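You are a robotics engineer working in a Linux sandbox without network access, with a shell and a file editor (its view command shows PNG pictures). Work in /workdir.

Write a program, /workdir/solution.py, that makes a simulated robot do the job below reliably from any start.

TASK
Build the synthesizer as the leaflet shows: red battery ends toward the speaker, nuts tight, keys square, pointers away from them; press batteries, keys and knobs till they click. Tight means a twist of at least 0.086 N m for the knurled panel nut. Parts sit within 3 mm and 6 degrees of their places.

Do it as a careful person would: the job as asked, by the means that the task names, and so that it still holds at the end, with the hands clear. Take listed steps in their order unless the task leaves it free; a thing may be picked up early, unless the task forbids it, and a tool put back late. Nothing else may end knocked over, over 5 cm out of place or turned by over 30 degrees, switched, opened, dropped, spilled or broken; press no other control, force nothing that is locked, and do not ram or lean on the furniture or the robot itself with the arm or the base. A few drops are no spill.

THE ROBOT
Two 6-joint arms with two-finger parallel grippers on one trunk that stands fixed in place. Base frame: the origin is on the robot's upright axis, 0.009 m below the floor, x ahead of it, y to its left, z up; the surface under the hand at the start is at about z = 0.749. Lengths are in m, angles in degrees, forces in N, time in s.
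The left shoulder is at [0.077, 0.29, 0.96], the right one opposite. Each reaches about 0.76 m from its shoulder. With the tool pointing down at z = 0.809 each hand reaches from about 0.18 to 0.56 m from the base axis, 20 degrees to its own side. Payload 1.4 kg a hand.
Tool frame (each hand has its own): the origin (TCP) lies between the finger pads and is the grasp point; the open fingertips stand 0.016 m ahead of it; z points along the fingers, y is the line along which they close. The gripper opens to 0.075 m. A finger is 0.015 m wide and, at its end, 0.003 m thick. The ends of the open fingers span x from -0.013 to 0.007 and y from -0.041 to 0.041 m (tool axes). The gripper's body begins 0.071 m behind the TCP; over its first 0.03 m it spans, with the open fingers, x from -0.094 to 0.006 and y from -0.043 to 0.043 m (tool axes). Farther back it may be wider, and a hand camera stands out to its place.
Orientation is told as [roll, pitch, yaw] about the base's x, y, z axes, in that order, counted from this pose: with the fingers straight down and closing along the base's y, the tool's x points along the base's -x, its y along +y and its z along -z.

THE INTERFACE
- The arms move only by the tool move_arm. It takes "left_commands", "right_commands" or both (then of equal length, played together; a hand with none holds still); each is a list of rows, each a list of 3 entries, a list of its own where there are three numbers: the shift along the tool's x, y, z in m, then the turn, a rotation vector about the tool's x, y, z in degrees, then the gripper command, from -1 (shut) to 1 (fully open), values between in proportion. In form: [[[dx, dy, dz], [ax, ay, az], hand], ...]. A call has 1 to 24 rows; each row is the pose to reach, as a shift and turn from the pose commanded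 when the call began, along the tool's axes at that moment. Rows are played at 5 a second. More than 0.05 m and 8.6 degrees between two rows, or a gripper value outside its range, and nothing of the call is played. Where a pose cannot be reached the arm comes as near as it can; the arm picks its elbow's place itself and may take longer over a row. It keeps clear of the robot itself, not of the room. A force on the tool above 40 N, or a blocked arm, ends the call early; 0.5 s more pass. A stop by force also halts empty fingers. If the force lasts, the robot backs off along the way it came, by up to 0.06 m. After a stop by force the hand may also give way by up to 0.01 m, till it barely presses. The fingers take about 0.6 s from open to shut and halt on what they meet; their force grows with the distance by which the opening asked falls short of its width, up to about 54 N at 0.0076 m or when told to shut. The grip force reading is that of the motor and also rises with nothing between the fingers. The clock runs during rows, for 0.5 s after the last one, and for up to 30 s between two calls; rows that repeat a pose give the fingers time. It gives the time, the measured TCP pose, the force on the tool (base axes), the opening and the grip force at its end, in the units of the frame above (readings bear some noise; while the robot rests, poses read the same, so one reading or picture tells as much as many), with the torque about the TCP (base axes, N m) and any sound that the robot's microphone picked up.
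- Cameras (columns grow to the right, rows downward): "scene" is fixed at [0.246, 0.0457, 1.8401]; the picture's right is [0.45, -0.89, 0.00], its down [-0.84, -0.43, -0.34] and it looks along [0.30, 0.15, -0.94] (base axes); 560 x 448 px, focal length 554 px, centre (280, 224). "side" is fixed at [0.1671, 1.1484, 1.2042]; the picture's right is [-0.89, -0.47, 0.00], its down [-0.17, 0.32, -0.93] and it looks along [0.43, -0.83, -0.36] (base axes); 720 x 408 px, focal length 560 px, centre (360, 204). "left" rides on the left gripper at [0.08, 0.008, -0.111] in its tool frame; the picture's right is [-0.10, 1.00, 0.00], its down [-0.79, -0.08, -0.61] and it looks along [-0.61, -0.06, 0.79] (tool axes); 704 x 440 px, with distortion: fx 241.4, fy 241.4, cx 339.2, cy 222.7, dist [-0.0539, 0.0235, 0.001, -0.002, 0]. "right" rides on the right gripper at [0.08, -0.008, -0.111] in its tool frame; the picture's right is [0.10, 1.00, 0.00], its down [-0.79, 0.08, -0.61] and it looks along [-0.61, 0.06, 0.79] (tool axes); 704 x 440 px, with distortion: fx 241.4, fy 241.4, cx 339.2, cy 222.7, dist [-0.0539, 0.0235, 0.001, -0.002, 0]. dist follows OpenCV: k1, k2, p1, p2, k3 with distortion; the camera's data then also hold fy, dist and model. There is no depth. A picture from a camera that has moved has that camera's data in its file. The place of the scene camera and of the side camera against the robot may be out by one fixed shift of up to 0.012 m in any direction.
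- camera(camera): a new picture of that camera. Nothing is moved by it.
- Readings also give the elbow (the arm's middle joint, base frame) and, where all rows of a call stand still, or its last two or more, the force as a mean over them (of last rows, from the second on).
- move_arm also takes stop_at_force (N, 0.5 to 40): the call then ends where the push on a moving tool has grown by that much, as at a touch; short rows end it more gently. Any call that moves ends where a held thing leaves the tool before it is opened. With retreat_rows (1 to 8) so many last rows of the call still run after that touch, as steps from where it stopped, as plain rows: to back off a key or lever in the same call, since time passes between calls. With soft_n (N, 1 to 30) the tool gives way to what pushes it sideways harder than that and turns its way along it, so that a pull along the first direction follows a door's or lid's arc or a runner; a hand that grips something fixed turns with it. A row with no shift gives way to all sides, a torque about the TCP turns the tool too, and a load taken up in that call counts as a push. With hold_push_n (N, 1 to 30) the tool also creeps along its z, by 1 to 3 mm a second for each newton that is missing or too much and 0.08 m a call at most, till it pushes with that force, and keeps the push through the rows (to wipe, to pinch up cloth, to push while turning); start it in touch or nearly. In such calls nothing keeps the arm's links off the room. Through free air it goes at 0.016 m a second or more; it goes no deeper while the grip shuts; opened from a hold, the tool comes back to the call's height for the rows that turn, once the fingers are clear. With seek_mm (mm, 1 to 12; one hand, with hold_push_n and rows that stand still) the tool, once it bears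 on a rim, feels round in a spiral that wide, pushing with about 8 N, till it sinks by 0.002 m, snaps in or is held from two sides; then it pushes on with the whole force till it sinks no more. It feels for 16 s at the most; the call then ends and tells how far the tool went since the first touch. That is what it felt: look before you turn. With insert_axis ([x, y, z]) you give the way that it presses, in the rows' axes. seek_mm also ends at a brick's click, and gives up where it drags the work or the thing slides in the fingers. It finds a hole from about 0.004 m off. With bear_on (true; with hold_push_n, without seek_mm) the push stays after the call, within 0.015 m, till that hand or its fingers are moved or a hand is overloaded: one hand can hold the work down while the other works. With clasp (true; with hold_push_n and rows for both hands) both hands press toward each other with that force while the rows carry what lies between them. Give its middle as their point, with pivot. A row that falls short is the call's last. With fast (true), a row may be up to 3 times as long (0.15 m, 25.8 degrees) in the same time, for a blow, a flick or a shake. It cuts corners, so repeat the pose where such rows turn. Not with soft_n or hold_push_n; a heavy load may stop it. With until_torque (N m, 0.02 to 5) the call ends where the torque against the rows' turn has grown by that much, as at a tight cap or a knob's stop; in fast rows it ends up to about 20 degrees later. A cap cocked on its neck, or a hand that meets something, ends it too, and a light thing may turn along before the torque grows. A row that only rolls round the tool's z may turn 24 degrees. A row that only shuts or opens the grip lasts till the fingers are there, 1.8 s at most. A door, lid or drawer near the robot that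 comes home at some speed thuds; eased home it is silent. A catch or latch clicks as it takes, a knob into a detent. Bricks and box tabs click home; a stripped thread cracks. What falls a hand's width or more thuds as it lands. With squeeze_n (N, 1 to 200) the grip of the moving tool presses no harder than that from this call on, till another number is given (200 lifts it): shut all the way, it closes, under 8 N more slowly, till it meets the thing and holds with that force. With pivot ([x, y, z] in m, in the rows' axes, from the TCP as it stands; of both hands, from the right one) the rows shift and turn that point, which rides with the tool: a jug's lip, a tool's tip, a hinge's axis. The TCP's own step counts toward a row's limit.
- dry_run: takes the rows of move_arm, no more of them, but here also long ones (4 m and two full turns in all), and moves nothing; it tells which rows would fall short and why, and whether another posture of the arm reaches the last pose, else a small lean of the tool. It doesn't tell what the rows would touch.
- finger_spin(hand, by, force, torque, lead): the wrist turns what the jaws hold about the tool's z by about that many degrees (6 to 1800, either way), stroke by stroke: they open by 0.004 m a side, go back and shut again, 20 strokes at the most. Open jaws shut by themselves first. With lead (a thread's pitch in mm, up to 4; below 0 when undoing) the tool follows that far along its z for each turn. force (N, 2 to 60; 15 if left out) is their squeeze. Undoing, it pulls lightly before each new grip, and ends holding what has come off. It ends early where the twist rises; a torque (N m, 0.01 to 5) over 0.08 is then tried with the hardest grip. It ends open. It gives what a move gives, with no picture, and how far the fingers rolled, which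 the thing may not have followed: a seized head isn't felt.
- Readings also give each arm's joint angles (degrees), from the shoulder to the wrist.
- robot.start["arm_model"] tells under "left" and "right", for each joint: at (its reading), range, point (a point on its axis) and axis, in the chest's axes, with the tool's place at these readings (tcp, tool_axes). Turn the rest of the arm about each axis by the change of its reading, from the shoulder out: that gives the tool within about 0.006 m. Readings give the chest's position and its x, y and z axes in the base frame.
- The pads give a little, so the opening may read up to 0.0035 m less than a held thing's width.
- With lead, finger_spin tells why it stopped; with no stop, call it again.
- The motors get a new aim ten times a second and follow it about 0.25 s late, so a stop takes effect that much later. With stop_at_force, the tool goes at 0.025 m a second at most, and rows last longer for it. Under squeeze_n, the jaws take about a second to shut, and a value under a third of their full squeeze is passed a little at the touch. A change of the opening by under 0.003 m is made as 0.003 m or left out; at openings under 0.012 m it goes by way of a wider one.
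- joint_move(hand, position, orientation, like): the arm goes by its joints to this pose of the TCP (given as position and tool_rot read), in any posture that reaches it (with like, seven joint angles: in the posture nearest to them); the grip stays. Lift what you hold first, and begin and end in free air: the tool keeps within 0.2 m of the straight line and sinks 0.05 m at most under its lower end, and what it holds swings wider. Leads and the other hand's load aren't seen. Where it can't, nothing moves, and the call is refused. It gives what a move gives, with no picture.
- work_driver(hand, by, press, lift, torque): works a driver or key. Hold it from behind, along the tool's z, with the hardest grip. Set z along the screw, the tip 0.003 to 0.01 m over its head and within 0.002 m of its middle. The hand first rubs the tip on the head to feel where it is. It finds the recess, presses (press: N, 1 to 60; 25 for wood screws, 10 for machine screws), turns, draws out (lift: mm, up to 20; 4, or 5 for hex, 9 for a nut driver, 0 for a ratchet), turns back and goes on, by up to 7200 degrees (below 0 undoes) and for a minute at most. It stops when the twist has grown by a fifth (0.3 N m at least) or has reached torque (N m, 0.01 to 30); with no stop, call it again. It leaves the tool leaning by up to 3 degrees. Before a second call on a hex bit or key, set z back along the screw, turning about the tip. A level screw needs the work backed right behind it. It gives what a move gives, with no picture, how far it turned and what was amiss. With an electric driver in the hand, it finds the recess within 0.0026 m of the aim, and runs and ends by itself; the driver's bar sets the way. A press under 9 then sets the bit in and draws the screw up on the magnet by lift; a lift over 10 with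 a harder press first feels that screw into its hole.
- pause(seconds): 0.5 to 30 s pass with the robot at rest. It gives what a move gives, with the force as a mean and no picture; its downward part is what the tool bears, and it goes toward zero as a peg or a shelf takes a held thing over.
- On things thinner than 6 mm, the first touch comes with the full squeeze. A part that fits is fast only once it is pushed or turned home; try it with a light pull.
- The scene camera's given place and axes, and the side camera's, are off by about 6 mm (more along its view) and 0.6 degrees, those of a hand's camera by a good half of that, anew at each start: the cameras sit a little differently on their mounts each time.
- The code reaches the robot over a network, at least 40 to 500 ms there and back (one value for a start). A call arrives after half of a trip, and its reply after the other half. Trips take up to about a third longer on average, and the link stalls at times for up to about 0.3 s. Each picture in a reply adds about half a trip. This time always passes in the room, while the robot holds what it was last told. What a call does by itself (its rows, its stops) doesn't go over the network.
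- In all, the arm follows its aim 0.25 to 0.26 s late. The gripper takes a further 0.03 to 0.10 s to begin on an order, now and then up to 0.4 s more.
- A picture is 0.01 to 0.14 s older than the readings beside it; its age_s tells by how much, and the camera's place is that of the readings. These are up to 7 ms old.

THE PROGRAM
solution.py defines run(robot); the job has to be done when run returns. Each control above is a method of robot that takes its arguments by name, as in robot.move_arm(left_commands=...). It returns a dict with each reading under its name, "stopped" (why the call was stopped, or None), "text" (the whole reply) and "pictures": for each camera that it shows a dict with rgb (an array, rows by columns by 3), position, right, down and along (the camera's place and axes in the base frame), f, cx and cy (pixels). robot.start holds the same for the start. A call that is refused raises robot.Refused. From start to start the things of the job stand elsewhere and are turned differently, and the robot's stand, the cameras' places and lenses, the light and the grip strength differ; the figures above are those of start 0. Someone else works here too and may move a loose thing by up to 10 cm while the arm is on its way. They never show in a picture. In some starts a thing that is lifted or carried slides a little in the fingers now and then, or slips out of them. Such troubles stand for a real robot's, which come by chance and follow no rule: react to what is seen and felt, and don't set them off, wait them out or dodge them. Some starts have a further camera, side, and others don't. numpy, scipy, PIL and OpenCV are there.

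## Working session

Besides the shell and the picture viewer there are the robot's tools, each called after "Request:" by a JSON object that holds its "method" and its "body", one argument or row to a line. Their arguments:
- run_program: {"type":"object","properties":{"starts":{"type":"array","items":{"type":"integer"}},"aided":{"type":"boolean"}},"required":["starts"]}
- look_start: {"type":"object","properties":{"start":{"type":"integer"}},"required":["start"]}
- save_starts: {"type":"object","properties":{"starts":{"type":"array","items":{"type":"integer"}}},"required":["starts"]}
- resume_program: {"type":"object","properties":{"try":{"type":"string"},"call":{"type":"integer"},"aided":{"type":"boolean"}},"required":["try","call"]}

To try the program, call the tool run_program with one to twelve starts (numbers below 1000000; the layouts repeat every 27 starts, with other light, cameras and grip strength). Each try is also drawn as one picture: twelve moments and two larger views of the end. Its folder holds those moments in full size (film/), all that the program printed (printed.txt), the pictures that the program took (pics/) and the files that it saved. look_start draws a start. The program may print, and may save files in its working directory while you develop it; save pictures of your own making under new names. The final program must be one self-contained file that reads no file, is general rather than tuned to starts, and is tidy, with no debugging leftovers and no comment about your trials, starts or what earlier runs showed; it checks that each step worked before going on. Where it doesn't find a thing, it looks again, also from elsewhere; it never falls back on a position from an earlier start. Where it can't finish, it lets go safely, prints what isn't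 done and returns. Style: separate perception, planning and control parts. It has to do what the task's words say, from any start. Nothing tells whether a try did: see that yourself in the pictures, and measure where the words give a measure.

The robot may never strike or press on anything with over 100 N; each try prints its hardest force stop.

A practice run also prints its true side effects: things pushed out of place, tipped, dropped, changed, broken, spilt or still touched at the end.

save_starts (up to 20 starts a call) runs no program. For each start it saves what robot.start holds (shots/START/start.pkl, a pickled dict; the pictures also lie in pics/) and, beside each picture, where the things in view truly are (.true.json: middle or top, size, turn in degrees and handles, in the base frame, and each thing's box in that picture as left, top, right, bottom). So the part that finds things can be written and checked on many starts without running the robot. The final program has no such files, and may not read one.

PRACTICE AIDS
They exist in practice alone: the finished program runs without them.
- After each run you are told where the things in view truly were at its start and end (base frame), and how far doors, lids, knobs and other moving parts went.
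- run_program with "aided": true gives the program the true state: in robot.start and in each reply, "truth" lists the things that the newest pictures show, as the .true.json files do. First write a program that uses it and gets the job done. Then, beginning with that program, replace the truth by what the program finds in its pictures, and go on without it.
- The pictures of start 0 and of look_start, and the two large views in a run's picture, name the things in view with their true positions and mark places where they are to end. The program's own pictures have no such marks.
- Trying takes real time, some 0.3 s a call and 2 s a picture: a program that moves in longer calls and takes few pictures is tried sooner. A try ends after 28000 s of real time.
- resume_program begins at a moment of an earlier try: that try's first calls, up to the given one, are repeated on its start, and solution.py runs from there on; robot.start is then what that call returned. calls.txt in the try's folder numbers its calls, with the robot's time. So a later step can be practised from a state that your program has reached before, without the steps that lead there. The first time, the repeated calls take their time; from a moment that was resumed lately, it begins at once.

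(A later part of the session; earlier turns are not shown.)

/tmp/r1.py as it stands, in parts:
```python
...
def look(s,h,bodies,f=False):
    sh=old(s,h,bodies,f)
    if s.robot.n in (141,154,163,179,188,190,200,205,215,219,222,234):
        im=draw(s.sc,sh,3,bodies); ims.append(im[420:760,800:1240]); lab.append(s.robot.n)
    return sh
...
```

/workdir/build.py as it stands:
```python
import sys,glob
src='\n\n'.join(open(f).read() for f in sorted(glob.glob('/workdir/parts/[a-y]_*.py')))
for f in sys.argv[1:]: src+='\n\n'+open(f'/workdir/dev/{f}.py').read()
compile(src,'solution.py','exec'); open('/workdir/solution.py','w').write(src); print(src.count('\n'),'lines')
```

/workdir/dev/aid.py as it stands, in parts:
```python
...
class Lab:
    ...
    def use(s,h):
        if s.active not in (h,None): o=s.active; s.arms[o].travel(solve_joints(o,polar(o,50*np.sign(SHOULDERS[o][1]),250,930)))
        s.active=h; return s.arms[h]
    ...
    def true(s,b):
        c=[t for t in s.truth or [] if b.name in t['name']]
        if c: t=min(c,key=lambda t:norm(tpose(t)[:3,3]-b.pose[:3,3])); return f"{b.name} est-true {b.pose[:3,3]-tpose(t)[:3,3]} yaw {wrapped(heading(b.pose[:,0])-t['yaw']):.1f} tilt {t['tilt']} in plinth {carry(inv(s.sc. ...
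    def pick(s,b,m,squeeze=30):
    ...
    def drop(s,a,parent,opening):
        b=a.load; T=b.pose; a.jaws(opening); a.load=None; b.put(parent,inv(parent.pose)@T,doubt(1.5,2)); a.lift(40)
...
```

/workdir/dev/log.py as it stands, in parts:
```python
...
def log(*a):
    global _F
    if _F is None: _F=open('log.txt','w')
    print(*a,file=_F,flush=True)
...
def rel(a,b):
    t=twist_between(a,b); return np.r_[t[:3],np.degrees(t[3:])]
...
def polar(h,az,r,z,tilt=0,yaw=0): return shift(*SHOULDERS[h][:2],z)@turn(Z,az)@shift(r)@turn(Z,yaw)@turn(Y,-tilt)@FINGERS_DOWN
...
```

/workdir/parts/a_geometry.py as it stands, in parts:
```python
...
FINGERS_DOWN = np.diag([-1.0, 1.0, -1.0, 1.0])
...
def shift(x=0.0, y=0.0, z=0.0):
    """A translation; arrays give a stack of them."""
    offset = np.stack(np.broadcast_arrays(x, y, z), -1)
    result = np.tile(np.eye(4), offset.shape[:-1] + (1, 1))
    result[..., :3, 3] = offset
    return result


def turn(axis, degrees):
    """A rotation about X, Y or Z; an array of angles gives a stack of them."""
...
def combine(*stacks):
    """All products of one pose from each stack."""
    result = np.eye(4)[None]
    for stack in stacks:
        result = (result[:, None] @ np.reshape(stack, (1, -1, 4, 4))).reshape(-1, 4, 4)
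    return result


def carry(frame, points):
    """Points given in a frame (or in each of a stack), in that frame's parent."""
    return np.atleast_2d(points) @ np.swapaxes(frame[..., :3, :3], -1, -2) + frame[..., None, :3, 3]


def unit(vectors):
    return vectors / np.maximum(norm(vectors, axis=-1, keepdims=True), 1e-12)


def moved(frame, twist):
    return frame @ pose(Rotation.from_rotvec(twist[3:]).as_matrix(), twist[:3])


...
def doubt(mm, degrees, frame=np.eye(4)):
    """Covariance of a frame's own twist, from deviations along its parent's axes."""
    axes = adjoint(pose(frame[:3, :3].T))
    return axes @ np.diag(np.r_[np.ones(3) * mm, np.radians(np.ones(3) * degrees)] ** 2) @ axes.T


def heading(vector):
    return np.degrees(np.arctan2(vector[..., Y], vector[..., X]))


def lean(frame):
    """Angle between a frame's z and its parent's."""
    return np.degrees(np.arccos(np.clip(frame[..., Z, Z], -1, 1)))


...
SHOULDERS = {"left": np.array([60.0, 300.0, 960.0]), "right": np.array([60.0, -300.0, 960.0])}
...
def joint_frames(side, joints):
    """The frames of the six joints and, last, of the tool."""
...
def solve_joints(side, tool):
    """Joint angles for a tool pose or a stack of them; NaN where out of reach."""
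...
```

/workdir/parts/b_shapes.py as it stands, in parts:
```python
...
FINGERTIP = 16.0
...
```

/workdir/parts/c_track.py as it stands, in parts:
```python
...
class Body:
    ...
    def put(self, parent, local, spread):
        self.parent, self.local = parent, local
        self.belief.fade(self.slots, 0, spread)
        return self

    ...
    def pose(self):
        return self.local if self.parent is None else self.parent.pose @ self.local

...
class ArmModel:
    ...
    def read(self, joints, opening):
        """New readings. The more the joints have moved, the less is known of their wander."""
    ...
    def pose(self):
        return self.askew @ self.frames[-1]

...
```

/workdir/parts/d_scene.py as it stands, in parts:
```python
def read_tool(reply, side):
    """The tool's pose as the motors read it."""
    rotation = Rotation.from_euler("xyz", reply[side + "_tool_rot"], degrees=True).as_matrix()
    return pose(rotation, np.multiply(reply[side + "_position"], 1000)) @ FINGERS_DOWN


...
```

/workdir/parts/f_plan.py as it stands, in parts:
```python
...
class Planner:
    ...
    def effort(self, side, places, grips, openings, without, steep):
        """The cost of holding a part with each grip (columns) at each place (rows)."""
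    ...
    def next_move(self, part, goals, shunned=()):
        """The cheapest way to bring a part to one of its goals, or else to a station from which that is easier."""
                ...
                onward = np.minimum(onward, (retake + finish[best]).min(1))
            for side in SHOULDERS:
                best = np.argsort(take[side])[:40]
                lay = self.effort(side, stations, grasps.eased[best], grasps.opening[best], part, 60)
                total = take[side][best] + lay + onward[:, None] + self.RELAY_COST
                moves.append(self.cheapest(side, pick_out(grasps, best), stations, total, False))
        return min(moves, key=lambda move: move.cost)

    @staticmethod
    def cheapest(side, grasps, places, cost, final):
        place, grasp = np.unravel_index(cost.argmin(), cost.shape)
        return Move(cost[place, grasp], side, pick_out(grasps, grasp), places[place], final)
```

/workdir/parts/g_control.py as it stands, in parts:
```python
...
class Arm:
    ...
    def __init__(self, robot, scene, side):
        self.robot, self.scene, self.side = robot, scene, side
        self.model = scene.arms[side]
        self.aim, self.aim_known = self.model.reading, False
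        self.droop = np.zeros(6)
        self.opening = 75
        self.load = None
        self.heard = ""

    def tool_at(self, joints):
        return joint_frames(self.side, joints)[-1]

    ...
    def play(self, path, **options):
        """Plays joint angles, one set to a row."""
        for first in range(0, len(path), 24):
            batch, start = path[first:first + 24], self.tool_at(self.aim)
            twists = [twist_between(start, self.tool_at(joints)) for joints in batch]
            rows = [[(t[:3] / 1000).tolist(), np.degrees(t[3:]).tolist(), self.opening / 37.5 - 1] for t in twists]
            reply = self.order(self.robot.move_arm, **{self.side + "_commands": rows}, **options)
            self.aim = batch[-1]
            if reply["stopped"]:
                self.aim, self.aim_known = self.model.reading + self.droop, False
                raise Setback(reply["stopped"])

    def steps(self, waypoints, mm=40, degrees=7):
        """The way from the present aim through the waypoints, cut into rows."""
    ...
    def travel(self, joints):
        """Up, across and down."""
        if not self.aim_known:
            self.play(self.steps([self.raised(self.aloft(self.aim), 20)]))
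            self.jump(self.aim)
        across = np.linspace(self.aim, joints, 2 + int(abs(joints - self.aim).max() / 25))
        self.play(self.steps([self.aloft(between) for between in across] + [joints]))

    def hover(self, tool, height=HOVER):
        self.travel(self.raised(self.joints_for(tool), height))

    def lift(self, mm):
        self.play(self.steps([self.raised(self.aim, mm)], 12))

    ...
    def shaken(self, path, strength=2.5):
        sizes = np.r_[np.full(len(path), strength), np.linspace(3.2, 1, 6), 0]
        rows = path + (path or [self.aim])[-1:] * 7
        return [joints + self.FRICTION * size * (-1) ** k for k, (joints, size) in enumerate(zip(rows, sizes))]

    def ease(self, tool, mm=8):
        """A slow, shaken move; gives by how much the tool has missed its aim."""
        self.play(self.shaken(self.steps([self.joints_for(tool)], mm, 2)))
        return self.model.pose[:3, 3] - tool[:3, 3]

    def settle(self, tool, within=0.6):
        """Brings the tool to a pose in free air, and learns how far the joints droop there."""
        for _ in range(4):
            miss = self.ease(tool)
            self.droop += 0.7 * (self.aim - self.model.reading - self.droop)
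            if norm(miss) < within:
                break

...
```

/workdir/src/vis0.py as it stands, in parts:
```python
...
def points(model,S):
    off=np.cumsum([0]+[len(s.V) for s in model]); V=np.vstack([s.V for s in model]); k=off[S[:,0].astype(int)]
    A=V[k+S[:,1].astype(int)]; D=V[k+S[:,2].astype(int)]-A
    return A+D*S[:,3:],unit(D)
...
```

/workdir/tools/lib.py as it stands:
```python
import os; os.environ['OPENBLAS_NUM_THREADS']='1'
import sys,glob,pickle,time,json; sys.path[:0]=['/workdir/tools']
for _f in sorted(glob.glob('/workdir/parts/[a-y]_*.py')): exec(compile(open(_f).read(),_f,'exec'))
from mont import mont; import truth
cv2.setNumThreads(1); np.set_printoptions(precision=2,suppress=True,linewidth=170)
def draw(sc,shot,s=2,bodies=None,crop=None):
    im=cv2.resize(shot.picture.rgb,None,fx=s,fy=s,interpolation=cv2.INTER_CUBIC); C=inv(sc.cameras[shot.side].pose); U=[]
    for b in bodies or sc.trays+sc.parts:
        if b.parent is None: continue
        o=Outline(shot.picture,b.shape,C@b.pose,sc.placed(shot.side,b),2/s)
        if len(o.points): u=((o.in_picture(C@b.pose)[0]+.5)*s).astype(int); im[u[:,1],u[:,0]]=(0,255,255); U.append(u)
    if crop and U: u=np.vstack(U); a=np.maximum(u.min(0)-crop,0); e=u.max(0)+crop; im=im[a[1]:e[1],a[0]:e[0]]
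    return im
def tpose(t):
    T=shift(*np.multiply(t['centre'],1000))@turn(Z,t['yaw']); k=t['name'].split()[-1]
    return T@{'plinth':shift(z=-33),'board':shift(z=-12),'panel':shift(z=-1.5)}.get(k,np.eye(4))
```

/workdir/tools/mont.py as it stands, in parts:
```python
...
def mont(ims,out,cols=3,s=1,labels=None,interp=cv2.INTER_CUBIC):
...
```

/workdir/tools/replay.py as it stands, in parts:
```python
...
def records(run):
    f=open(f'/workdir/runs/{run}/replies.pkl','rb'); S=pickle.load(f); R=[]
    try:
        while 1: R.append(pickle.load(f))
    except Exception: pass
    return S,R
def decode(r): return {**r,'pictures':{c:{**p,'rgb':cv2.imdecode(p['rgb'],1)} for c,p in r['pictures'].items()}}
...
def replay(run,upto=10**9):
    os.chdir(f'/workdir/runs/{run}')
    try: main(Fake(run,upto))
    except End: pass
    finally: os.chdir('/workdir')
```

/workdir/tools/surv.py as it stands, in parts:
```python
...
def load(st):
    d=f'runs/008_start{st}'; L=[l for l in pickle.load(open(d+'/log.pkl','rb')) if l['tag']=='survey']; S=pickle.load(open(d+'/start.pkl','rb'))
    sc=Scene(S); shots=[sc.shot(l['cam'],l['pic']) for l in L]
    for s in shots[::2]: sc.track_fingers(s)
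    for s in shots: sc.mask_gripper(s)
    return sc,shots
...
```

```bash
cd /workdir; d=$(ls -d runs/* | tail -1); echo $d; sed -n '/LIVE/,$p' $d/log.txt | cut -c1-260 | grep -v look
```

```text
runs/013_start5
=== LIVE
505.9 [-43.98  27.54 108.16  42.88   1.07  -1.18]
0 nut z 67.8  1.34 2.18] yaw 38.4 tilt 0 in plinth [118.96  -1.74  65.58] plinth est-true [0.93 0.97 0.42] yaw 0.4 tilt
  w 16.2 start [117.29   0.01  78.04] 0.02 end [119.09  -1.33  77.22] F [1.1, -1.4, 1.7] T [0.04, 0.01, 0.04] lag [-0.18 -0.05  0.18 -0.49 -0.34  0.19] 531.7
1 nut z 67.2 .66 2.68] yaw -133.4 tilt 0 in plinth [119.63  -2.1   64.56] plinth est-true [0.99 1.64 0.44] yaw 0.5 tilt
  w 15.9 start [118.05   0.23  77.99] 0.0 end [119.83  -1.28  76.89] F [-0.4, -2.0, 2.5] T [0.03, 0.05, 0.08] lag [-0.11  0.    0.29 -0.48 -0.11  0.49] 551.6
2 nut z 66.0  1.67 1.43] yaw 59.9 tilt 0 in plinth [119.64  -2.06  64.56] plinth est-true [1.32 1.66 0.44] yaw 0.8 tilt
  w 15.100000000000001 start [117.84  -0.88  76.8 ] 0.02 end [119.19  -1.59  75.94] F [0.2, -0.8, 1.0] T [-0.05, -0.07, 0.07] lag [-0.16 -0.27  0.56 -0.99 -0.3   0.65] 573.9
3 nut z 64.4 .09 0.9 ] yaw -108.8 tilt 0 in plinth [120.04  -2.43  63.55] plinth est-true [1.2  2.06 0.45] yaw 1.1 tilt
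  w 15.7 start [117.87  -0.42  76.91] -0.04 end [120.25  -2.24  76.02] F [-1.0, -1.2, 0.1] T [-0.06, -0.07, 0.05] lag [-0.12 -0.22  0.7  -1.21 -0.51  0.3 ] 596.1
4 nut z 64.3  2.42 0.81] yaw 72.4 tilt 0 in plinth [120.35  -2.6   63.53] plinth est-true [0.88 2.38 0.47] yaw 1.3 tilt
  w 15.7 start [117.66  -0.59  76.46] -0.02 end [120.18  -2.9   75.35] F [-0.6, -1.4, 3.0] T [0.0, 0.07, 0.03] lag [ 0.08  0.13  0.22 -0.61 -0.66  0.19] 621.5
5 nut z 64.6 .28 1.08] yaw -108.0 tilt 0 in plinth [119.87  -2.07  63.5 ] plinth est-true [1.17 1.89 0.5 ] yaw 0.9 tilt
  w 15.7 start [117.57  -0.2   76.37] 0.01 end [119.37  -1.4   75.25] F [-0.2, -1.3, 2.4] T [0.07, 0.04, 0.04] lag [-0.27  0.07  0.3  -0.75 -0.58  0.24] 646.8
6 nut z 63.5  2.39 0.98] yaw 71.1 tilt 0 in plinth [120.33  -2.63  62.49] plinth est-true [1.39 2.36 0.51] yaw 1.1 tilt
  w 15.7 start [117.61   0.28  75.92] 0.04 end [120.19  -2.33  74.83] F [0.6, -2.7, 1.8] T [0.1, 0.01, 0.01] lag [-0.12  0.11  0.33 -0.81 -0.63  0.21] 664.0
7 nut z 62.5 .56 0.  ] yaw -107.8 tilt 0 in plinth [120.49  -3.07  62.48] plinth est-true [1.55 2.53 0.52] yaw 1.2 tilt
  w 15.7 start [117.52   0.09  74.75] -0.02 end [120.74  -2.85  73.74] F [-1.0, -0.3, 2.8] T [0.0, -0.06, 0.02] lag [-0.03 -0.15  0.7  -0.9  -0.96  0.67] 683.7
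8 nut z 62.7  2.31 1.24] yaw 71.2 tilt 0 in plinth [120.25  -2.84  61.47] plinth est-true [1.34 2.29 0.53] yaw 1.2 tilt
  w 15.7 start [117.75  -0.55  74.17] 0.0 end [120.38  -2.58  73.22] F [-0.4, -1.5, 4.8] T [-0.01, 0.05, 0.03] lag [ 0.05 -0.05  0.25 -0.53 -0.5   0.61] 703.6
9 nut z 62.6 .29 1.17] yaw -108.7 tilt 0 in plinth [120.24  -2.53  61.47] plinth est-true [0.9  2.26 0.53] yaw 1.3 tilt
  w 15.7 start [118.12   0.14  74.25] 0.03 end [120.06  -1.49  72.98] F [-1.5, 0.0, 2.5] T [-0.06, -0.01, 0.04] lag [-0.11  0.01  0.27 -0.45 -0.4   0.6 ] 720.9
10 nut z 61.2 2.15 -0.28] yaw 71.6 tilt 0 in plinth [120.11  -1.88  61.46] plinth est-true [0.75 2.12 0.54] yaw 0.5 tilt
  w 15.7 start [118.94  -0.69  73.92] -0.04 end [120.19  -1.92  72.88] F [0.7, -3.2, 3.2] T [0.01, 0.05, 0.01] lag [ 0.01  0.09  0.28 -0.52 -0.47  0.68] 740.8
11 nut z 62.0 .72 1.55] yaw -108.2 tilt 0 in plinth [119.68  -1.92  60.45] plinth est-true [-0.6   1.68  0.55] yaw 0.7 t
  w 15.7 start [117.88  -0.49  73.3 ] -0.03 end [119.95  -1.65  72.57] F [-0.9, -1.7, 1.9] T [-0.05, 0.01, 0.09] lag [-0.02  0.11  0.36 -0.69 -0.36  1.05] 761.4
12 nut z 62.1  1.6  1.64] yaw 68.2 tilt 0 in plinth [119.24  -1.44  60.44] plinth est-true [0.08 1.25 0.56] yaw 0.1 tilt
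  # 319 move_arm 774.7 stopped in row 4 (left hand): the torque grew by the amount asked; the commanded pose is now the measured one ['stopped in row 4 (left hand): the torque grew by the amount asked; the commanded pose is now the measured one']
  w 15.4 start [118.05  -0.38  72.67] -0.04 end [118.6    0.1   72.79] F [1.8, 0.0, 2.2] T [0.01, 0.05, -0.05] lag [0. 0. 0. 0. 0. 0.] 774.7
59 T [0.03, -0.07, 0.11] lag [ 0.07  1.05 -0.69 -0.24  0.18  2.19]
58 T [0.03, -0.02, 0.18] lag [ 0.04  0.89 -0.51 -0.47  0.05  2.36]
57 T [0.06, -0.04, 0.22] lag [-0.13  0.99 -0.64 -0.29 -0.09  2.3 ]
56 T [0.1, 0.04, 0.17] lag [-0.08  1.08 -0.8  -0.19 -0.02  2.64]
54 T [0.06, 0.12, 0.23] lag [-0.19  1.13 -0.91 -0.01 -0.2   2.54]
  # 331 finger_spin 802.4  ['fingers rolled: 60.0', 'strokes: 1']
nut est-true [2.93 3.14 1.7 ] yaw 90.8 tilt 0 in plinth [120.73  -3.02  60.4 ] plinth est-true [1.41 2.77 0.6 ] yaw 0.7 tilt 0 in plinth [ 2.73 -1.49 -0.6 ]
[0.2  0.66 6.16]
  press 10 moved [ 0.01  0.17 -0.19] F [0.5, 1.4, 8.6] lag [ 0.04  1.32  1.19 -2.08 -0.15  0.08]
  # 342 move_arm 823.3  ['heard: snap']
  press 20 moved [-0.01  0.62 -0.99] F [0.2, -0.8, 18.4] lag [-0.11  2.81  2.24 -4.03 -0.4  -0.05]
  press 30 moved [-1.45  0.99 -2.17] F [0.9, -0.2, 27.5] lag [-0.    4.31  3.12 -6.01 -0.5   0.1 ]
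  press 34 moved [-2.01  1.54 -3.05] F [0.5, -0.1, 28.8] lag [-0.    4.74  3.45 -6.98 -0.43  0.1 ]
  press 38 moved [-2.97  1.68 -4.81] F [0.2, -0.2, 32.5] lag [ 0.05  4.83  3.91 -8.08 -0.43  0.15]
  press 41 moved [-2.97  1.68 -5.21] F [-0.1, -0.3, 35.2] lag [ 0.05  5.2   4.12 -9.18 -0.48  0.16]
key est-true [1.26 2.12 4.04] yaw 2.5 tilt 0 in plinth [  1.91 -14.98  62.5 ]
cpu 11 calls 349 time 831.6
```

```bash
cd /workdir
cat > tools/dith.py <<'EOF'
exec(open('/workdir/tools/replay.py').read())
D=[]
for run in sys.argv[1:]:
    S,R=records(run); cmd={}
    for n,(name,kw,r) in enumerate(R):
        if isinstance(r,str): continue
        if 'heard' in r['text']: print(run,n+1,name,[l for l in r['text'].split('\n') if 'heard' in l],[k for k in r if 'hear' in k or 'sound' in k])
        if name=='joint_move': cmd[kw['hand']]=pose(Rotation.from_euler('xyz',kw['orientation'],degrees=True).as_matrix(),np.multiply(kw['position'],1000))@FINGERS_DOWN
        if name=='finger_spin' or (name=='move_arm' and r['stopped']): cmd={}
        if name=='move_arm':
            h='left' if 'left_commands' in kw else 'right'
            if h not in cmd: continue
            Q=np.array([solve_joints(h,moved(cmd[h],np.r_[np.multiply(a,1000),np.radians(b)])) for a,b,g in kw[h+'_commands']]); cmd[h]=joint_frames(h,Q[-1])[-1]
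            if len(Q)>6 and abs(abs(Q[-1]-Q[-2])[1]-.75)<.01:
                T=read_tool(r,h); d=T[:3,3]-cmd[h][:3,3]; d=turn(Z,-Q[-1,0])[:3,:3]@d
                D.append(np.r_[np.sign(Q[-2,1]-Q[-1,1]),len(Q),norm((T[:3,3]-SHOULDERS[h])[:2]),Q[-1]-solve_joints(h,T),d])
D=np.array(D); D=D[D[:,1]<12]
for s in (1,-1):
    E=D[D[:,0]==s]; print(s,len(E),E[:,3:].mean(0),E[:,3:].std(0))
    print(E[np.argsort(E[:,2])][::3,1:])
EOF
python tools/dith.py 013_start5 009_start24 009_start8
```

```text
013_start5 46 move_arm ['heard: snap'] ['heard']
013_start5 71 move_arm ['heard: snap'] ['heard']
013_start5 169 move_arm ['heard: snap'] ['heard']
013_start5 342 move_arm ['heard: snap'] ['heard']
009_start24 51 move_arm ['heard: snap'] ['heard']
009_start24 79 move_arm ['heard: snap'] ['heard']
1 105 [-0.06 -0.09 -0.05 -0.06 -0.07 -0.06 -0.92  0.14 -0.78] [0.1  0.2  0.28 0.21 0.12 0.1  0.89 0.69 1.39]
[[ 10.   220.34  -0.07   0.01  -0.02  -0.05   0.05  -0.16  -0.34   0.53   0.05]
 [  8.   230.87  -0.07  -0.    -0.31   0.11  -0.06  -0.01  -1.87   0.11  -1.03]
 [  8.   234.33  -0.21  -0.16  -0.24  -0.21  -0.11  -0.06  -2.75   0.56  -1.6 ]
 [  8.   236.83  -0.16  -0.06  -0.02  -0.1   -0.08  -0.04  -0.6    0.45  -0.2 ]
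 [  8.   240.03   0.02  -0.21   0.12  -0.07  -0.06   0.11   0.03  -0.35  -0.41]
 [  8.   246.85  -0.26  -0.05  -0.13  -0.09  -0.1   -0.1   -1.56   0.86  -0.61]
 [  8.   250.95  -0.09   0.01  -0.06  -0.07  -0.16  -0.16  -0.66  -0.06  -0.21]
 [  8.   252.96  -0.    -0.01  -0.26  -0.01  -0.33   0.2   -1.97  -1.02  -1.04]
 [ 10.   266.37  -0.07  -0.2    0.16  -0.27   0.08   0.06  -0.5    0.5   -0.31]
 [  8.   297.66   0.1   -0.14  -0.03  -0.08  -0.18  -0.11  -0.95  -0.96  -0.66]
 [ 10.   304.02   0.01  -0.12  -0.07  -0.12  -0.07  -0.14  -1.4   -0.21  -0.67]
 [  8.   317.49  -0.15  -0.03  -0.21   0.03   0.    -0.19  -1.42   0.83  -0.91]
 [  8.   317.68  -0.21   0.13  -0.26  -0.03   0.12   0.02  -1.35   1.52  -0.39]
 [  8.   317.87  -0.07   0.05  -0.23  -0.09  -0.07   0.02  -1.75   0.16  -0.53]
 [  8.   318.03  -0.08   0.21  -0.25   0.04  -0.13  -0.11  -1.08   0.06   0.28]
 [  8.   318.17  -0.31  -0.14   0.07  -0.29  -0.07  -0.05  -0.88   1.51  -0.43]
 [  8.   318.31  -0.21   0.02  -0.23  -0.03  -0.11  -0.19  -1.65   0.82  -0.65]
 [  8.   318.45  -0.11  -0.01  -0.2   -0.04   0.01  -0.05  -1.48   0.62  -0.8 ]
 [  8.   318.83  -0.03  -0.04  -0.02  -0.05   0.06   0.09  -0.33   0.31  -0.34]
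 [  8.   319.39  -0.12   0.07  -0.26   0.27   0.19   0.05  -0.37   1.17  -0.74]
 [  8.   319.74  -0.13   0.12  -0.21   0.2   -0.2   -0.17  -0.3    0.16   0.06]
 [  8.   337.14  -0.08  -0.1    0.02  -0.05  -0.08  -0.11  -0.38   0.31  -0.46]
 [  8.   339.17  -0.07  -0.25   0.38  -0.15  -0.19  -0.08   1.11  -0.05  -0.3 ]
 [ 10.   361.07   0.03  -0.3    0.18  -0.1    0.02  -0.04  -0.14  -0.12  -1.18]
 [ 10.   376.76  -0.06   0.03   0.21  -0.41   0.01  -0.11  -0.27   0.49   1.05]
 [  8.   450.47   0.02   0.05  -0.21   0.31  -0.12   0.04   0.47  -0.53  -0.7 ]
 [  8.   453.96  -0.04  -0.26   0.02  -0.27  -0.17  -0.2   -1.43  -0.12  -2.01]
 [  8.   464.9   -0.16   0.23  -0.64   0.29  -0.02  -0.14  -1.75   1.27  -0.86]
 [ 10.   503.38  -0.11  -0.14  -0.29  -0.13  -0.11  -0.2   -2.47   0.68  -2.28]
 [  8.   506.96   0.08  -0.23   0.35  -0.41  -0.04  -0.06  -0.57  -0.81  -0.44]
 [  8.   507.61   0.09  -0.15   0.47  -0.37   0.1   -0.01   0.16  -0.47   0.67]
 [ 10.   512.47   0.01  -0.19  -0.1    0.06  -0.18   0.    -0.76  -0.62  -1.96]
 [  8.   536.42  -0.02  -0.64  -0.11  -0.02  -0.13   0.1   -1.92  -0.3   -6.32]
 [  8.   538.37   0.14  -0.07   0.3   -0.38   0.21   0.14  -0.38  -0.76   0.72]
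 [  8.   539.72   0.02  -0.01   0.34  -0.26  -0.06  -0.02   0.59  -0.33   1.37]]
-1 25 [-0.04 -0.09 -0.16  0.03  0.01  0.03 -1.14  0.28 -1.17] [0.09 0.15 0.2  0.2  0.11 0.08 0.72 0.57 1.23]
[[ 11.   231.37  -0.29  -0.21  -0.04  -0.06  -0.07   0.02  -1.34   0.97  -0.95]
 [ 11.   245.57   0.04  -0.02  -0.12   0.14   0.18   0.1   -0.27   0.27  -0.6 ]
 [ 11.   251.74   0.01  -0.06  -0.25   0.18  -0.25  -0.18  -1.03  -0.65  -1.28]
 [  9.   282.92   0.05   0.23  -0.45   0.17   0.02   0.07  -1.83  -0.18  -0.12]
 [ 11.   296.81   0.03  -0.03  -0.25   0.11   0.1    0.05  -1.34   0.1   -0.87]
 [  9.   374.7    0.16   0.04  -0.16  -0.25  -0.07  -0.    -1.88  -1.28  -0.22]
 [  9.   467.59  -0.04  -0.07  -0.24   0.32   0.18  -0.01  -0.26   0.84  -1.66]
 [  9.   511.44   0.04  -0.16  -0.25  -0.07   0.11   0.02  -2.    -0.02  -2.44]
 [  9.   539.67  -0.01   0.02   0.     0.06  -0.09   0.06   0.35  -0.21   0.19]]
```

```bash
cd /workdir && python - <<'EOF'
p='parts/g_control.py'; s=open(p).read()
s=s.replace('''        return [joints + self.FRICTION * size * (-1) ** k for k, (joints, size) in enumerate(zip(rows, sizes))]''','''        return list(rows + np.outer(sizes * (-1) ** np.arange(len(rows), 0, -1), self.FRICTION))''')
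s=s.replace("self.droop = np.zeros(6)","self.droop = np.full(6, -0.07)").replace("self.droop += 0.7 *","self.droop += 0.25 *")
s=s.replace("self.aim, self.aim_known = self.model.reading + self.droop, False","self.aim, self.aim_known = self.model.reading, False")
open(p,'w').write(s)
p='parts/f_plan.py'; s=open(p).read()
s=s.replace('''    @staticmethod
    def cheapest''','''    def tug(self, part):
        """Where shut fingertips best bear on a flat part to pull one end of it nearer: the hand and its pose."""
        x, y = np.mgrid[-100:101:200, -20:21:5].reshape(2, -1)
        touches = carry(part.pose, np.c_[x, y, np.full(len(x), part.shape.points[:, Z].max())])
        options = []
        for side, shoulder in SHOULDERS.items():
            places = shift(*touches.T) @ turn(Z, heading(touches - shoulder))
            grips = combine(shift(z=4), turn(Z, [-20, 0, 20]), turn(Y, range(-48, 1, 4)), FINGERS_DOWN, shift(z=-FINGERTIP))
            beyond = y * np.sign((touches - shoulder) @ part.pose[:3, Y])
            cost = self.effort(side, places, grips, 0, part, 30) - beyond[:, None] / 25
            options.append((cost.min(), side, combine(places, grips)[cost.argmin()]))
        return min(options, key=lambda option: option[0])

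    @staticmethod
    def cheapest''')
open(p,'w').write(s)
EOF
cat > dev/e4.py <<'EOF'
def main(robot):
    L=Lab(robot); sc=L.sc; pl=L.pl; P=sc.plinth; b=sc.panel; a=L.use('right')
    def view():
        d=b.pose[:3,3]-SHOULDERS['right']; a.opening=75
        for r,t,y in ((540,28,0),(480,10,50)): a.travel(solve_joints('right',polar('right',heading(d),r,860,t,y))); L.look('right',[sc.trays[1],b])
        log(L.true(b)[:70],'pose',b.local[:3,3],Rotation.from_matrix(b.local[:3,:3]).as_euler('ZYX',True))
    view()
    for k in range(4):
        m=pl.next_move(b,combine(shift(330,100,800),turn(Z,-90))); log('plan',m.cost,m.side,m.final,180-lean(m.grasp.grips),m.grasp.grips[0,3])
        if m.cost<6 or (k==3 and m.cost<20): break
        c,h,T=pl.tug(b); log('tug',c,h,180-lean(T),carry(inv(b.pose)@T,[0,0,16])); a=L.use(h); a.opening=0
        a.hover(T,25); a.settle(shift(z=6)@T,1.5); log('touch',a.ease(shift(z=-9)@T,3))
        tip=carry(T,[0,0,16])[0]; d=unit((SHOULDERS[h]-tip)*[1,1,0])*50
        E=shift(*d+[0,0,-14])@T@shift(z=16)@turn(Y,5)@shift(z=-16); log('pull',a.ease(E,4)); a.lift(30)
        piv=carry(b.pose,[-.75*carry(inv(b.pose),tip)[0,0],0,0])[0]; N=shift(*tip+d)@turn(Z,heading(tip+d-piv)-heading(tip-piv))@shift(*-tip)@b.pose
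        b.put(sc.table,inv(sc.table.pose)@N,doubt((10,12,3),(6,2,7))); view()
    if m.cost<20:
        a=L.pick(b,m,200); a.lift(30); L.look(a.side,[b]); log(L.true(b),rel(inv(m.grasp.grips),b.local)); a.lift(-58); L.drop(a,sc.table,75)
    rng=np.random.default_rng(L.st); pats={'A':np.linspace(3.2,1,6),'B':np.linspace(3,.8,12),'C':np.linspace(2.4,.6,20),'D':np.array([4,4,4,4,2.]),'E':np.linspace(5,1,8),'F':np.linspace(3,1.3,12)}; out={k:[] for k in pats}
    for i in range(12):
        q=solve_joints('right',polar('right',rng.uniform(0,30),rng.uniform(300,480),860,15,rng.uniform(-60,60)))
        for k,p in pats.items():
            a.play(a.steps([q+rng.normal(size=6)*1.5])+a.steps([q])[-1:]+list(q+np.outer(np.r_[p,0]*(-1)**np.arange(len(p)+1,0,-1),a.FRICTION)))
            out[k].append(np.r_[q-a.model.reading,turn(Z,-q[0])[:3,:3]@(a.tool_at(a.model.reading)-a.tool_at(q))[:3,3]])
    pickle.dump(out,open('pats.pkl','wb'))
EOF
python build.py log aid e4
```

```text
1298 lines
```

Request:
{"method": "run_program", "body": {
  "starts": [6,20,13],
  "aided": true
}}

```text
start 6: the program ran to its end; ended at 311 s after 107 calls; force stops 0; side effects: none; picture: runs/014_start6/film.png
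truly, at the start (base frame, m): synthesizer plinth middle [0.48, 0.292, 0.768], turned 66.0 degrees; speaker middle [0.261, 0.473, 0.745], turned -27.0 degrees; circuit board middle [0.543, 0.682, 0.763], turned -84.0 degrees; front panel middle [0.659, 0.027, 0.755], turned -83.0 degrees; battery middle [0.301, 0.526, 0.742], turned -37.0 degrees; battery middle [0.463, 0.485, 0.75], turned 132.0 degrees; knurled panel nut middle [0.407, 0.059, 0.743], turned 96.0 degrees; knurled panel nut middle [0.498, -0.043, 0.75], turned -179.0 degrees; key cap middle [0.567, 0.116, 0.75], turned -83.0 degrees; key cap middle [0.573, 0.067, 0.75], turned -83.0 degrees; key cap middle [0.579, 0.017, 0.75], turned -83.0 degrees; key cap middle [0.586, -0.033, 0.75], turned -83.0 degrees; key cap middle [0.592, -0.082, 0.75], turned -83.0 degrees; red knob middle [0.366, -0.073, 0.743], turned -134.0 degrees; yellow knob middle [0.534, -0.108, 0.751], turned 41.0 degrees; green knob middle [0.506, 0.044, 0.751], turned 147.0 degrees
truly, at the end (base frame, m): synthesizer plinth middle [0.48, 0.292, 0.768], turned 66.0 degrees; speaker middle [0.261, 0.473, 0.745], turned -27.0 degrees; circuit board middle [0.543, 0.682, 0.763], turned -84.0 degrees; front panel middle [0.624, 0.04, 0.752], turned -78.0 degrees; battery middle [0.301, 0.526, 0.742], turned -37.0 degrees; battery middle [0.463, 0.485, 0.75], turned 132.0 degrees; knurled panel nut middle [0.407, 0.059, 0.743], turned 96.0 degrees; knurled panel nut middle [0.498, -0.043, 0.75], turned -179.0 degrees; key cap middle [0.567, 0.116, 0.75], turned -83.0 degrees; key cap middle [0.573, 0.067, 0.75], turned -83.0 degrees; key cap middle [0.579, 0.017, 0.75], turned -83.0 degrees; key cap middle [0.586, -0.033,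 0.75], turned -83.0 degrees; key cap middle [0.592, -0.082, 0.75], turned -83.0 degrees; red knob middle [0.366, -0.073, 0.743], turned -134.0 degrees; yellow knob middle [0.534, -0.108, 0.751], turned 41.0 degrees; green knob middle [0.506, 0.044, 0.751], turned 147.0 degrees
CRASH

start 20: the program ran to its end; ended at 373 s after 136 calls; force stops 0; side effects: none; picture: runs/014_start20/film.png
truly, at the start (base frame, m): synthesizer plinth middle [0.384, 0.247, 0.768], turned -157.0 degrees; speaker middle [0.507, 0.469, 0.753], turned -111.0 degrees; circuit board middle [0.608, 0.439, 0.755], turned -87.0 degrees; front panel middle [0.649, 0.006, 0.754], turned -87.0 degrees; battery middle [0.373, 0.689, 0.742], turned -174.0 degrees; battery middle [0.335, 0.459, 0.742], turned -81.0 degrees; knurled panel nut middle [0.485, -0.072, 0.749], turned 55.0 degrees; knurled panel nut middle [0.418, -0.008, 0.749], turned -103.0 degrees; key cap middle [0.565, 0.102, 0.749], turned -87.0 degrees; key cap middle [0.581, 0.063, 0.749], turned -131.0 degrees; key cap middle [0.57, 0.002, 0.749], turned -87.0 degrees; key cap middle [0.572, -0.048, 0.749], turned -87.0 degrees; key cap middle [0.588, -0.084, 0.749], turned 40.0 degrees; red knob middle [0.347, 0.01, 0.743], turned 30.0 degrees; yellow knob middle [0.502, 0.017, 0.751], turned -121.0 degrees; green knob middle [0.33, 0.109, 0.743], turned -113.0 degrees
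truly, at the end (base frame, m): synthesizer plinth middle [0.384, 0.247, 0.768], turned -157.0 degrees; speaker middle [0.507, 0.469, 0.753], turned -111.0 degrees; circuit board middle [0.608, 0.439, 0.755], turned -87.0 degrees; front panel middle [0.607, 0.0, 0.75], turned -87.0 degrees; battery middle [0.373, 0.689, 0.742], turned -174.0 degrees; battery middle [0.335, 0.459, 0.742], turned -81.0 degrees; knurled panel nut middle [0.485, -0.072, 0.749], turned 55.0 degrees; knurled panel nut middle [0.418, -0.008, 0.749], turned -103.0 degrees; key cap middle [0.565, 0.102, 0.749], turned -87.0 degrees; key cap middle [0.563, 0.062, 0.749], turned -126.0 degrees; key cap middle [0.569, 0.002, 0.749], turned -87.0 degrees; key cap middle [0.571, -0.048, 0.749], turned -87.0 degrees; key cap middle [0.57, -0.084, 0.749], turned 30.0 degrees; red knob middle [0.347, 0.01, 0.743], turned 30.0 degrees; yellow knob middle [0.502, 0.017, 0.751], turned -121.0 degrees; green knob middle [0.33, 0.109, 0.743], turned -113.0 degrees

start 13: the program ran to its end; ended at 76 s after 33 calls; force stops 0; side effects: none; picture: runs/014_start13/film.png
truly, at the start (base frame, m): synthesizer plinth middle [0.46, 0.232, 0.77], turned 176.0 degrees; speaker middle [0.387, 0.418, 0.751], turned 141.0 degrees; circuit board middle [0.546, 0.56, 0.767], turned 100.0 degrees; front panel middle [0.638, -0.005, 0.757], turned -85.0 degrees; battery middle [0.32, 0.485, 0.744], turned 157.0 degrees; battery middle [0.376, 0.576, 0.752], turned -116.0 degrees; knurled panel nut middle [0.41, -0.162, 0.744], turned 36.0 degrees; knurled panel nut middle [0.399, -0.09, 0.744], turned 180.0 degrees; key cap middle [0.55, 0.088, 0.752], turned -85.0 degrees; key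 cap middle [0.554, 0.038, 0.752], turned -85.0 degrees; key cap middle [0.559, -0.012, 0.752], turned -85.0 degrees; key cap middle [0.563, -0.062, 0.752], turned -85.0 degrees; key cap middle [0.584, -0.094, 0.752], turned 20.0 degrees; red knob middle [0.465, -0.006, 0.753], turned 6.0 degrees; yellow knob middle [0.368, 0.06, 0.745], turned -86.0 degrees; green knob middle [0.345, -0.005, 0.745], turned 176.0 degrees
truly, at the end (base frame, m): synthesizer plinth middle [0.46, 0.232, 0.77], turned 176.0 degrees; speaker middle [0.387, 0.418, 0.751], turned 141.0 degrees; circuit board middle [0.546, 0.56, 0.767], turned 100.0 degrees; front panel middle [0.61, 0.007, 0.758], turned -87.0 degrees; battery middle [0.32, 0.485, 0.744], turned 157.0 degrees; battery middle [0.376, 0.576, 0.752], turned -116.0 degrees; knurled panel nut middle [0.41, -0.162, 0.744], turned 36.0 degrees; knurled panel nut middle [0.399, -0.09, 0.744], turned 180.0 degrees; key cap middle [0.55, 0.088, 0.752], turned -85.0 degrees; key cap middle [0.554, 0.038, 0.752], turned -85.0 degrees; key cap middle [0.559, -0.012, 0.752], turned -85.0 degrees; key cap middle [0.563, -0.062, 0.752], turned -85.0 degrees; key cap middle [0.584, -0.094, 0.752], turned 20.0 degrees; red knob middle [0.465, -0.006, 0.753], turned 6.0 degrees; yellow knob middle [0.368, 0.06, 0.745], turned -86.0 degrees; green knob middle [0.345, -0.005, 0.745], turned 176.0 degrees
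CRASH
```

```bash
cd /workdir; for d in runs/014*; do echo $d; tail -n +7 $d/log.txt | cut -c1-170; done; python -c "
import pickle,glob,numpy as np
np.set_printoptions(precision=2,suppress=True,linewidth=170)
O=[pickle.load(open(f,'rb')) for f in glob.glob('runs/014*/pats.pkl')]
for k in O[0]:
    D=np.vstack([o[k] for o in O]); print(k,len(D),D.mean(0),D.std(0))
"
```

```text
runs/014_start13
   look 18 tray 0.65 panel 0.49
   look 20 tray 0.56 panel 0.65
front panel est-true [ 0.32 -0.51  6.71] yaw -0.2 tilt 0 in plinth [-1 pose [638.32  -5.51  18.73] [-85.18   0.     0.  ]
plan 8.282905697114462 left True 35.19883378079837 -66.59612901803703
tug 0.5295260334570997 left 32.0 [[-100.   20.    7.]]
touch [ 4.51 -2.59  7.15]
pull [ 4.35 -1.56  8.51]
   look 28 tray 0.00 panel 0.00
   look 30 tray 0.00 panel 0.00
front panel est-true [5.96 4.08 5.71] yaw 15.8 tilt 1 in plinth [-166. pose [615.96  11.08  18.73] [-71.16   0.     0.  ]
plan 4.003648292835617 left True 35.0 -26.59612901803703
   look 33 panel 0.70
front panel est-true [12.52  2.6   9.31] yaw 0.0 tilt 1 in plinth [-166.14  214.13   13.79]
Traceback (most recent call last):
  File "solution.py", line 1213, in run
    try: main(spy)
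         ~~~~^^^^^
  File "solution.py", line 1291, in main
    a=L.pick(b,m,200); a.lift(30); L.look(a.side,[b]); log(L.true(b),rel(inv(m.grasp.grips),b.local)); a.lift(-58); L.drop(a,sc.table,75)
  File "solution.py", line 1257, in pick
    a.settle(shift(z=16)@b.pose@g.grips,1.0); s.look(m.side,[b])
    ~~~~~~~~^^^^^^^^^^^^^^^^^^^^^^^^^^^^^^^^
  File "solution.py", line 1150, in settle
    miss = self.ease(tool)
  File "solution.py", line 1144, in ease
    self.play(self.shaken(self.steps([self.joints_for(tool)], mm, 2)))
                                      ~~~~~~~~~~~~~~~^^^^^^
  File "solution.py", line 1134, in joints_for
    raise Setback("out of reach")
<run_path>.Setback: out of reach

cpu 2 calls 33 time 76.1
runs/014_start20
   look 18 tray 0.74 panel 0.62
   look 20 tray 0.57 panel 0.72
front panel est-true [ 0.14 -0.54  7.46] yaw -0.4 tilt 0 in plinth [-1 pose [649.14   5.46  17.86] [-87.4   0.    0. ]
plan inf left True 40.66000445989641 -107.3920575113952
tug 0.8616908432697881 right 36.0 [[100.  20.   7.]]
touch [ 6.39  0.09 10.7 ]
pull [6.73 2.05 9.45]
   look 30 tray 0.64 panel 0.77
   look 32 tray 0.53 panel 0.75
front panel est-true [-0.45 -0.98  9.12] yaw 0.0 tilt 15 in plinth [-1 pose [622.55  -2.98  16.8 ] [-88.95   0.44  15.68]
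plan 35.59491860265605 left True 0.0 -100.0
tug 0.3509463911640194 right 28.0 [[99.97 21.08  6.85]]
touch [3.58 1.36 6.69]
pull [1.03 0.05 2.87]
   look 40 tray 0.59 panel 0.82
   look 42 tray 0.52 panel 0.76
front panel est-true [-0.63 -0.75  9.14] yaw -0.7 tilt 12 in plinth [- pose [614.37  -2.75  15.66] [-88.65   0.12  13.34]
plan 36.828909841082904 left True 0.0 -80.0
tug 0.24624638050782477 right 28.0 [[99.99 20.92  6.89]]
touch [4.46 0.83 7.3 ]
pull [ 0.56  1.31 -0.26]
   look 52 tray 0.57 panel 0.82
   look 54 tray 0.54 panel 0.78
front panel est-true [-0.59 -1.08  9.03] yaw -0.7 tilt 12 in plinth [- pose [609.41  -2.08  14.5 ] [-87.71  -0.06  12.44]
plan 37.940443257587525 right True 25.0 24.860110010018044
tug 0.2211812485113036 right 28.0 [[100.    20.86   6.91]]
touch [1.77 1.27 5.91]
pull [1.58 0.62 2.2 ]
   look 61 tray 0.59 panel 0.81
   look 63 tray 0.52 panel 0.80
front panel est-true [-0.76 -0.87  9.04] yaw -0.6 tilt 11 in plinth [- pose [606.24  -0.87  14.41] [-87.61  -0.1   11.79]
cpu 4 calls 136 time 372.8
runs/014_start6
   look 18 tray 0.68 panel 0.60
   look 20 tray 0.65 panel 0.72
front panel est-true [0.46 0.07 2.83] yaw 0.2 tilt 0 in plinth [-171.6 pose [659.46  27.07  18.77] [-82.8   0.    0. ]
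plan 33.24592356646118 left True 16.956686968682845 -102.97641901867898
tug 0.6013306299626417 left 32.0 [[-100.   20.    7.]]
touch [ 2.9  -2.13  8.59]
pull [ 7.74 -2.51 10.27]
   look 29 tray 0.00 panel 0.00
   look 31 tray 0.00 panel 0.00
front panel est-true [ 5.42 -0.05  4.83] yaw 13.3 tilt 16 in plinth [- pose [636.42  41.95  18.77] [-68.65   0.     0.  ]
plan 4.343779381999598 left True 35.0 -26.59612901803703
   look 34 panel 0.69
front panel est-true [ 9.4  -0.87  6.48] yaw -0.5 tilt 16 in plinth [-169.09 -238.42   14.26]
   look 39 panel 0.00
pick front panel miss [ 3.27 -2.29  5.67] opening 0.0 droop [-0.02 -0.08  0.19 -0.16 -0.03 -0.02]
 lifted opening 0.0
   look 44 panel 0.00
front panel est-true [12.99  3.7  47.34] yaw -4.5 tilt 12 in plinth [-173.32 -233.71   13.26] [-2.11  0.   -4.83  0.    0.53  0.  ]
  # 107 move_arm REFUSED row 3 steps farther than a row can; nothing moved
Traceback (most recent call last):
  File "solution.py", line 1213, in run
    try: main(spy)
         ~~~~^^^^^
  File "solution.py", line 1296, in main
    a.play(a.steps([q+rng.normal(size=6)*1.5])+a.steps([q])[-1:]+list(q+np.outer(np.r_[p,0]*(-1)**np.arange(len(p)+1,0,-1),a.FRICTION)))
    ~~~~~~^^^^^^^^^^^^^^^^^^^^^^^^^^^^^^^^^^^^^^^^^^^^^^^^^^^^^^^^^^^^^^^^^^^^^^^^^^^^^^^^^^^^^^^^^^^^^^^^^^^^^^^^^^^^^^^^^^^^^^^^^^^^^^
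  File "solution.py", line 1077, in play
    reply = self.order(self.robot.move_arm, **{self.side + "_commands": rows}, **options)
  File "solution.py", line 1065, in order
    reply = control(**arguments)
  File "solution.py", line 1180, in call
    try: r=getattr(s.robot,name)(**kw)
           ~~~~~~~~~~~~~~~~~~~~~^^^^^^
Refused: row 3 steps farther than a row can; nothing moved

cpu 3 calls 107 time 310.2
A 12 [-0.05 -0.04 -0.09 -0.01 -0.13 -0.04 -0.66  0.01 -0.72] [0.08 0.2  0.17 0.17 0.1  0.12 0.56 0.62 1.01]
B 12 [-0.02 -0.01 -0.19  0.1  -0.07 -0.01 -0.68 -0.04 -0.87] [0.06 0.13 0.15 0.2  0.05 0.1  0.57 0.36 0.68]
C 12 [-0.03 -0.01 -0.22  0.1  -0.03 -0.02 -0.89  0.09 -0.99] [0.09 0.09 0.11 0.14 0.05 0.18 0.47 0.54 0.56]
D 12 [-0.04 -0.19 -0.1  -0.01 -0.18 -0.1  -0.94 -0.19 -1.68] [0.11 0.13 0.22 0.22 0.14 0.11 0.54 0.73 1.02]
E 12 [ 0.01  0.08 -0.33  0.1  -0.03  0.02 -1.4  -0.19 -0.89] [0.06 0.19 0.18 0.17 0.07 0.11 0.54 0.36 0.88]
F 12 [ 0.   -0.06 -0.01 -0.02 -0.12 -0.09 -0.31 -0.33 -0.44] [0.07 0.11 0.24 0.18 0.09 0.13 0.79 0.49 0.85]
```

```bash
cd /workdir && cat > /tmp/r1.py <<'EOF'
exec(open('/workdir/tools/replay.py').read()); ims=[]; lab=[]
for run,ns in (('014_start20',(30,32,61)),('014_start6',(34,39)),('014_start13',(33,))):
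    S,R=records(run)
    for n in ns: ims.append(list(decode(R[n-1][2])['pictures'].values())[0]['rgb'][20:300,120:590]); lab.append(f'{run[4:]} {n}')
mont(ims,'v/a.png',3,1.1,lab)
EOF
python /tmp/r1.py
```

```text
(no output)
```

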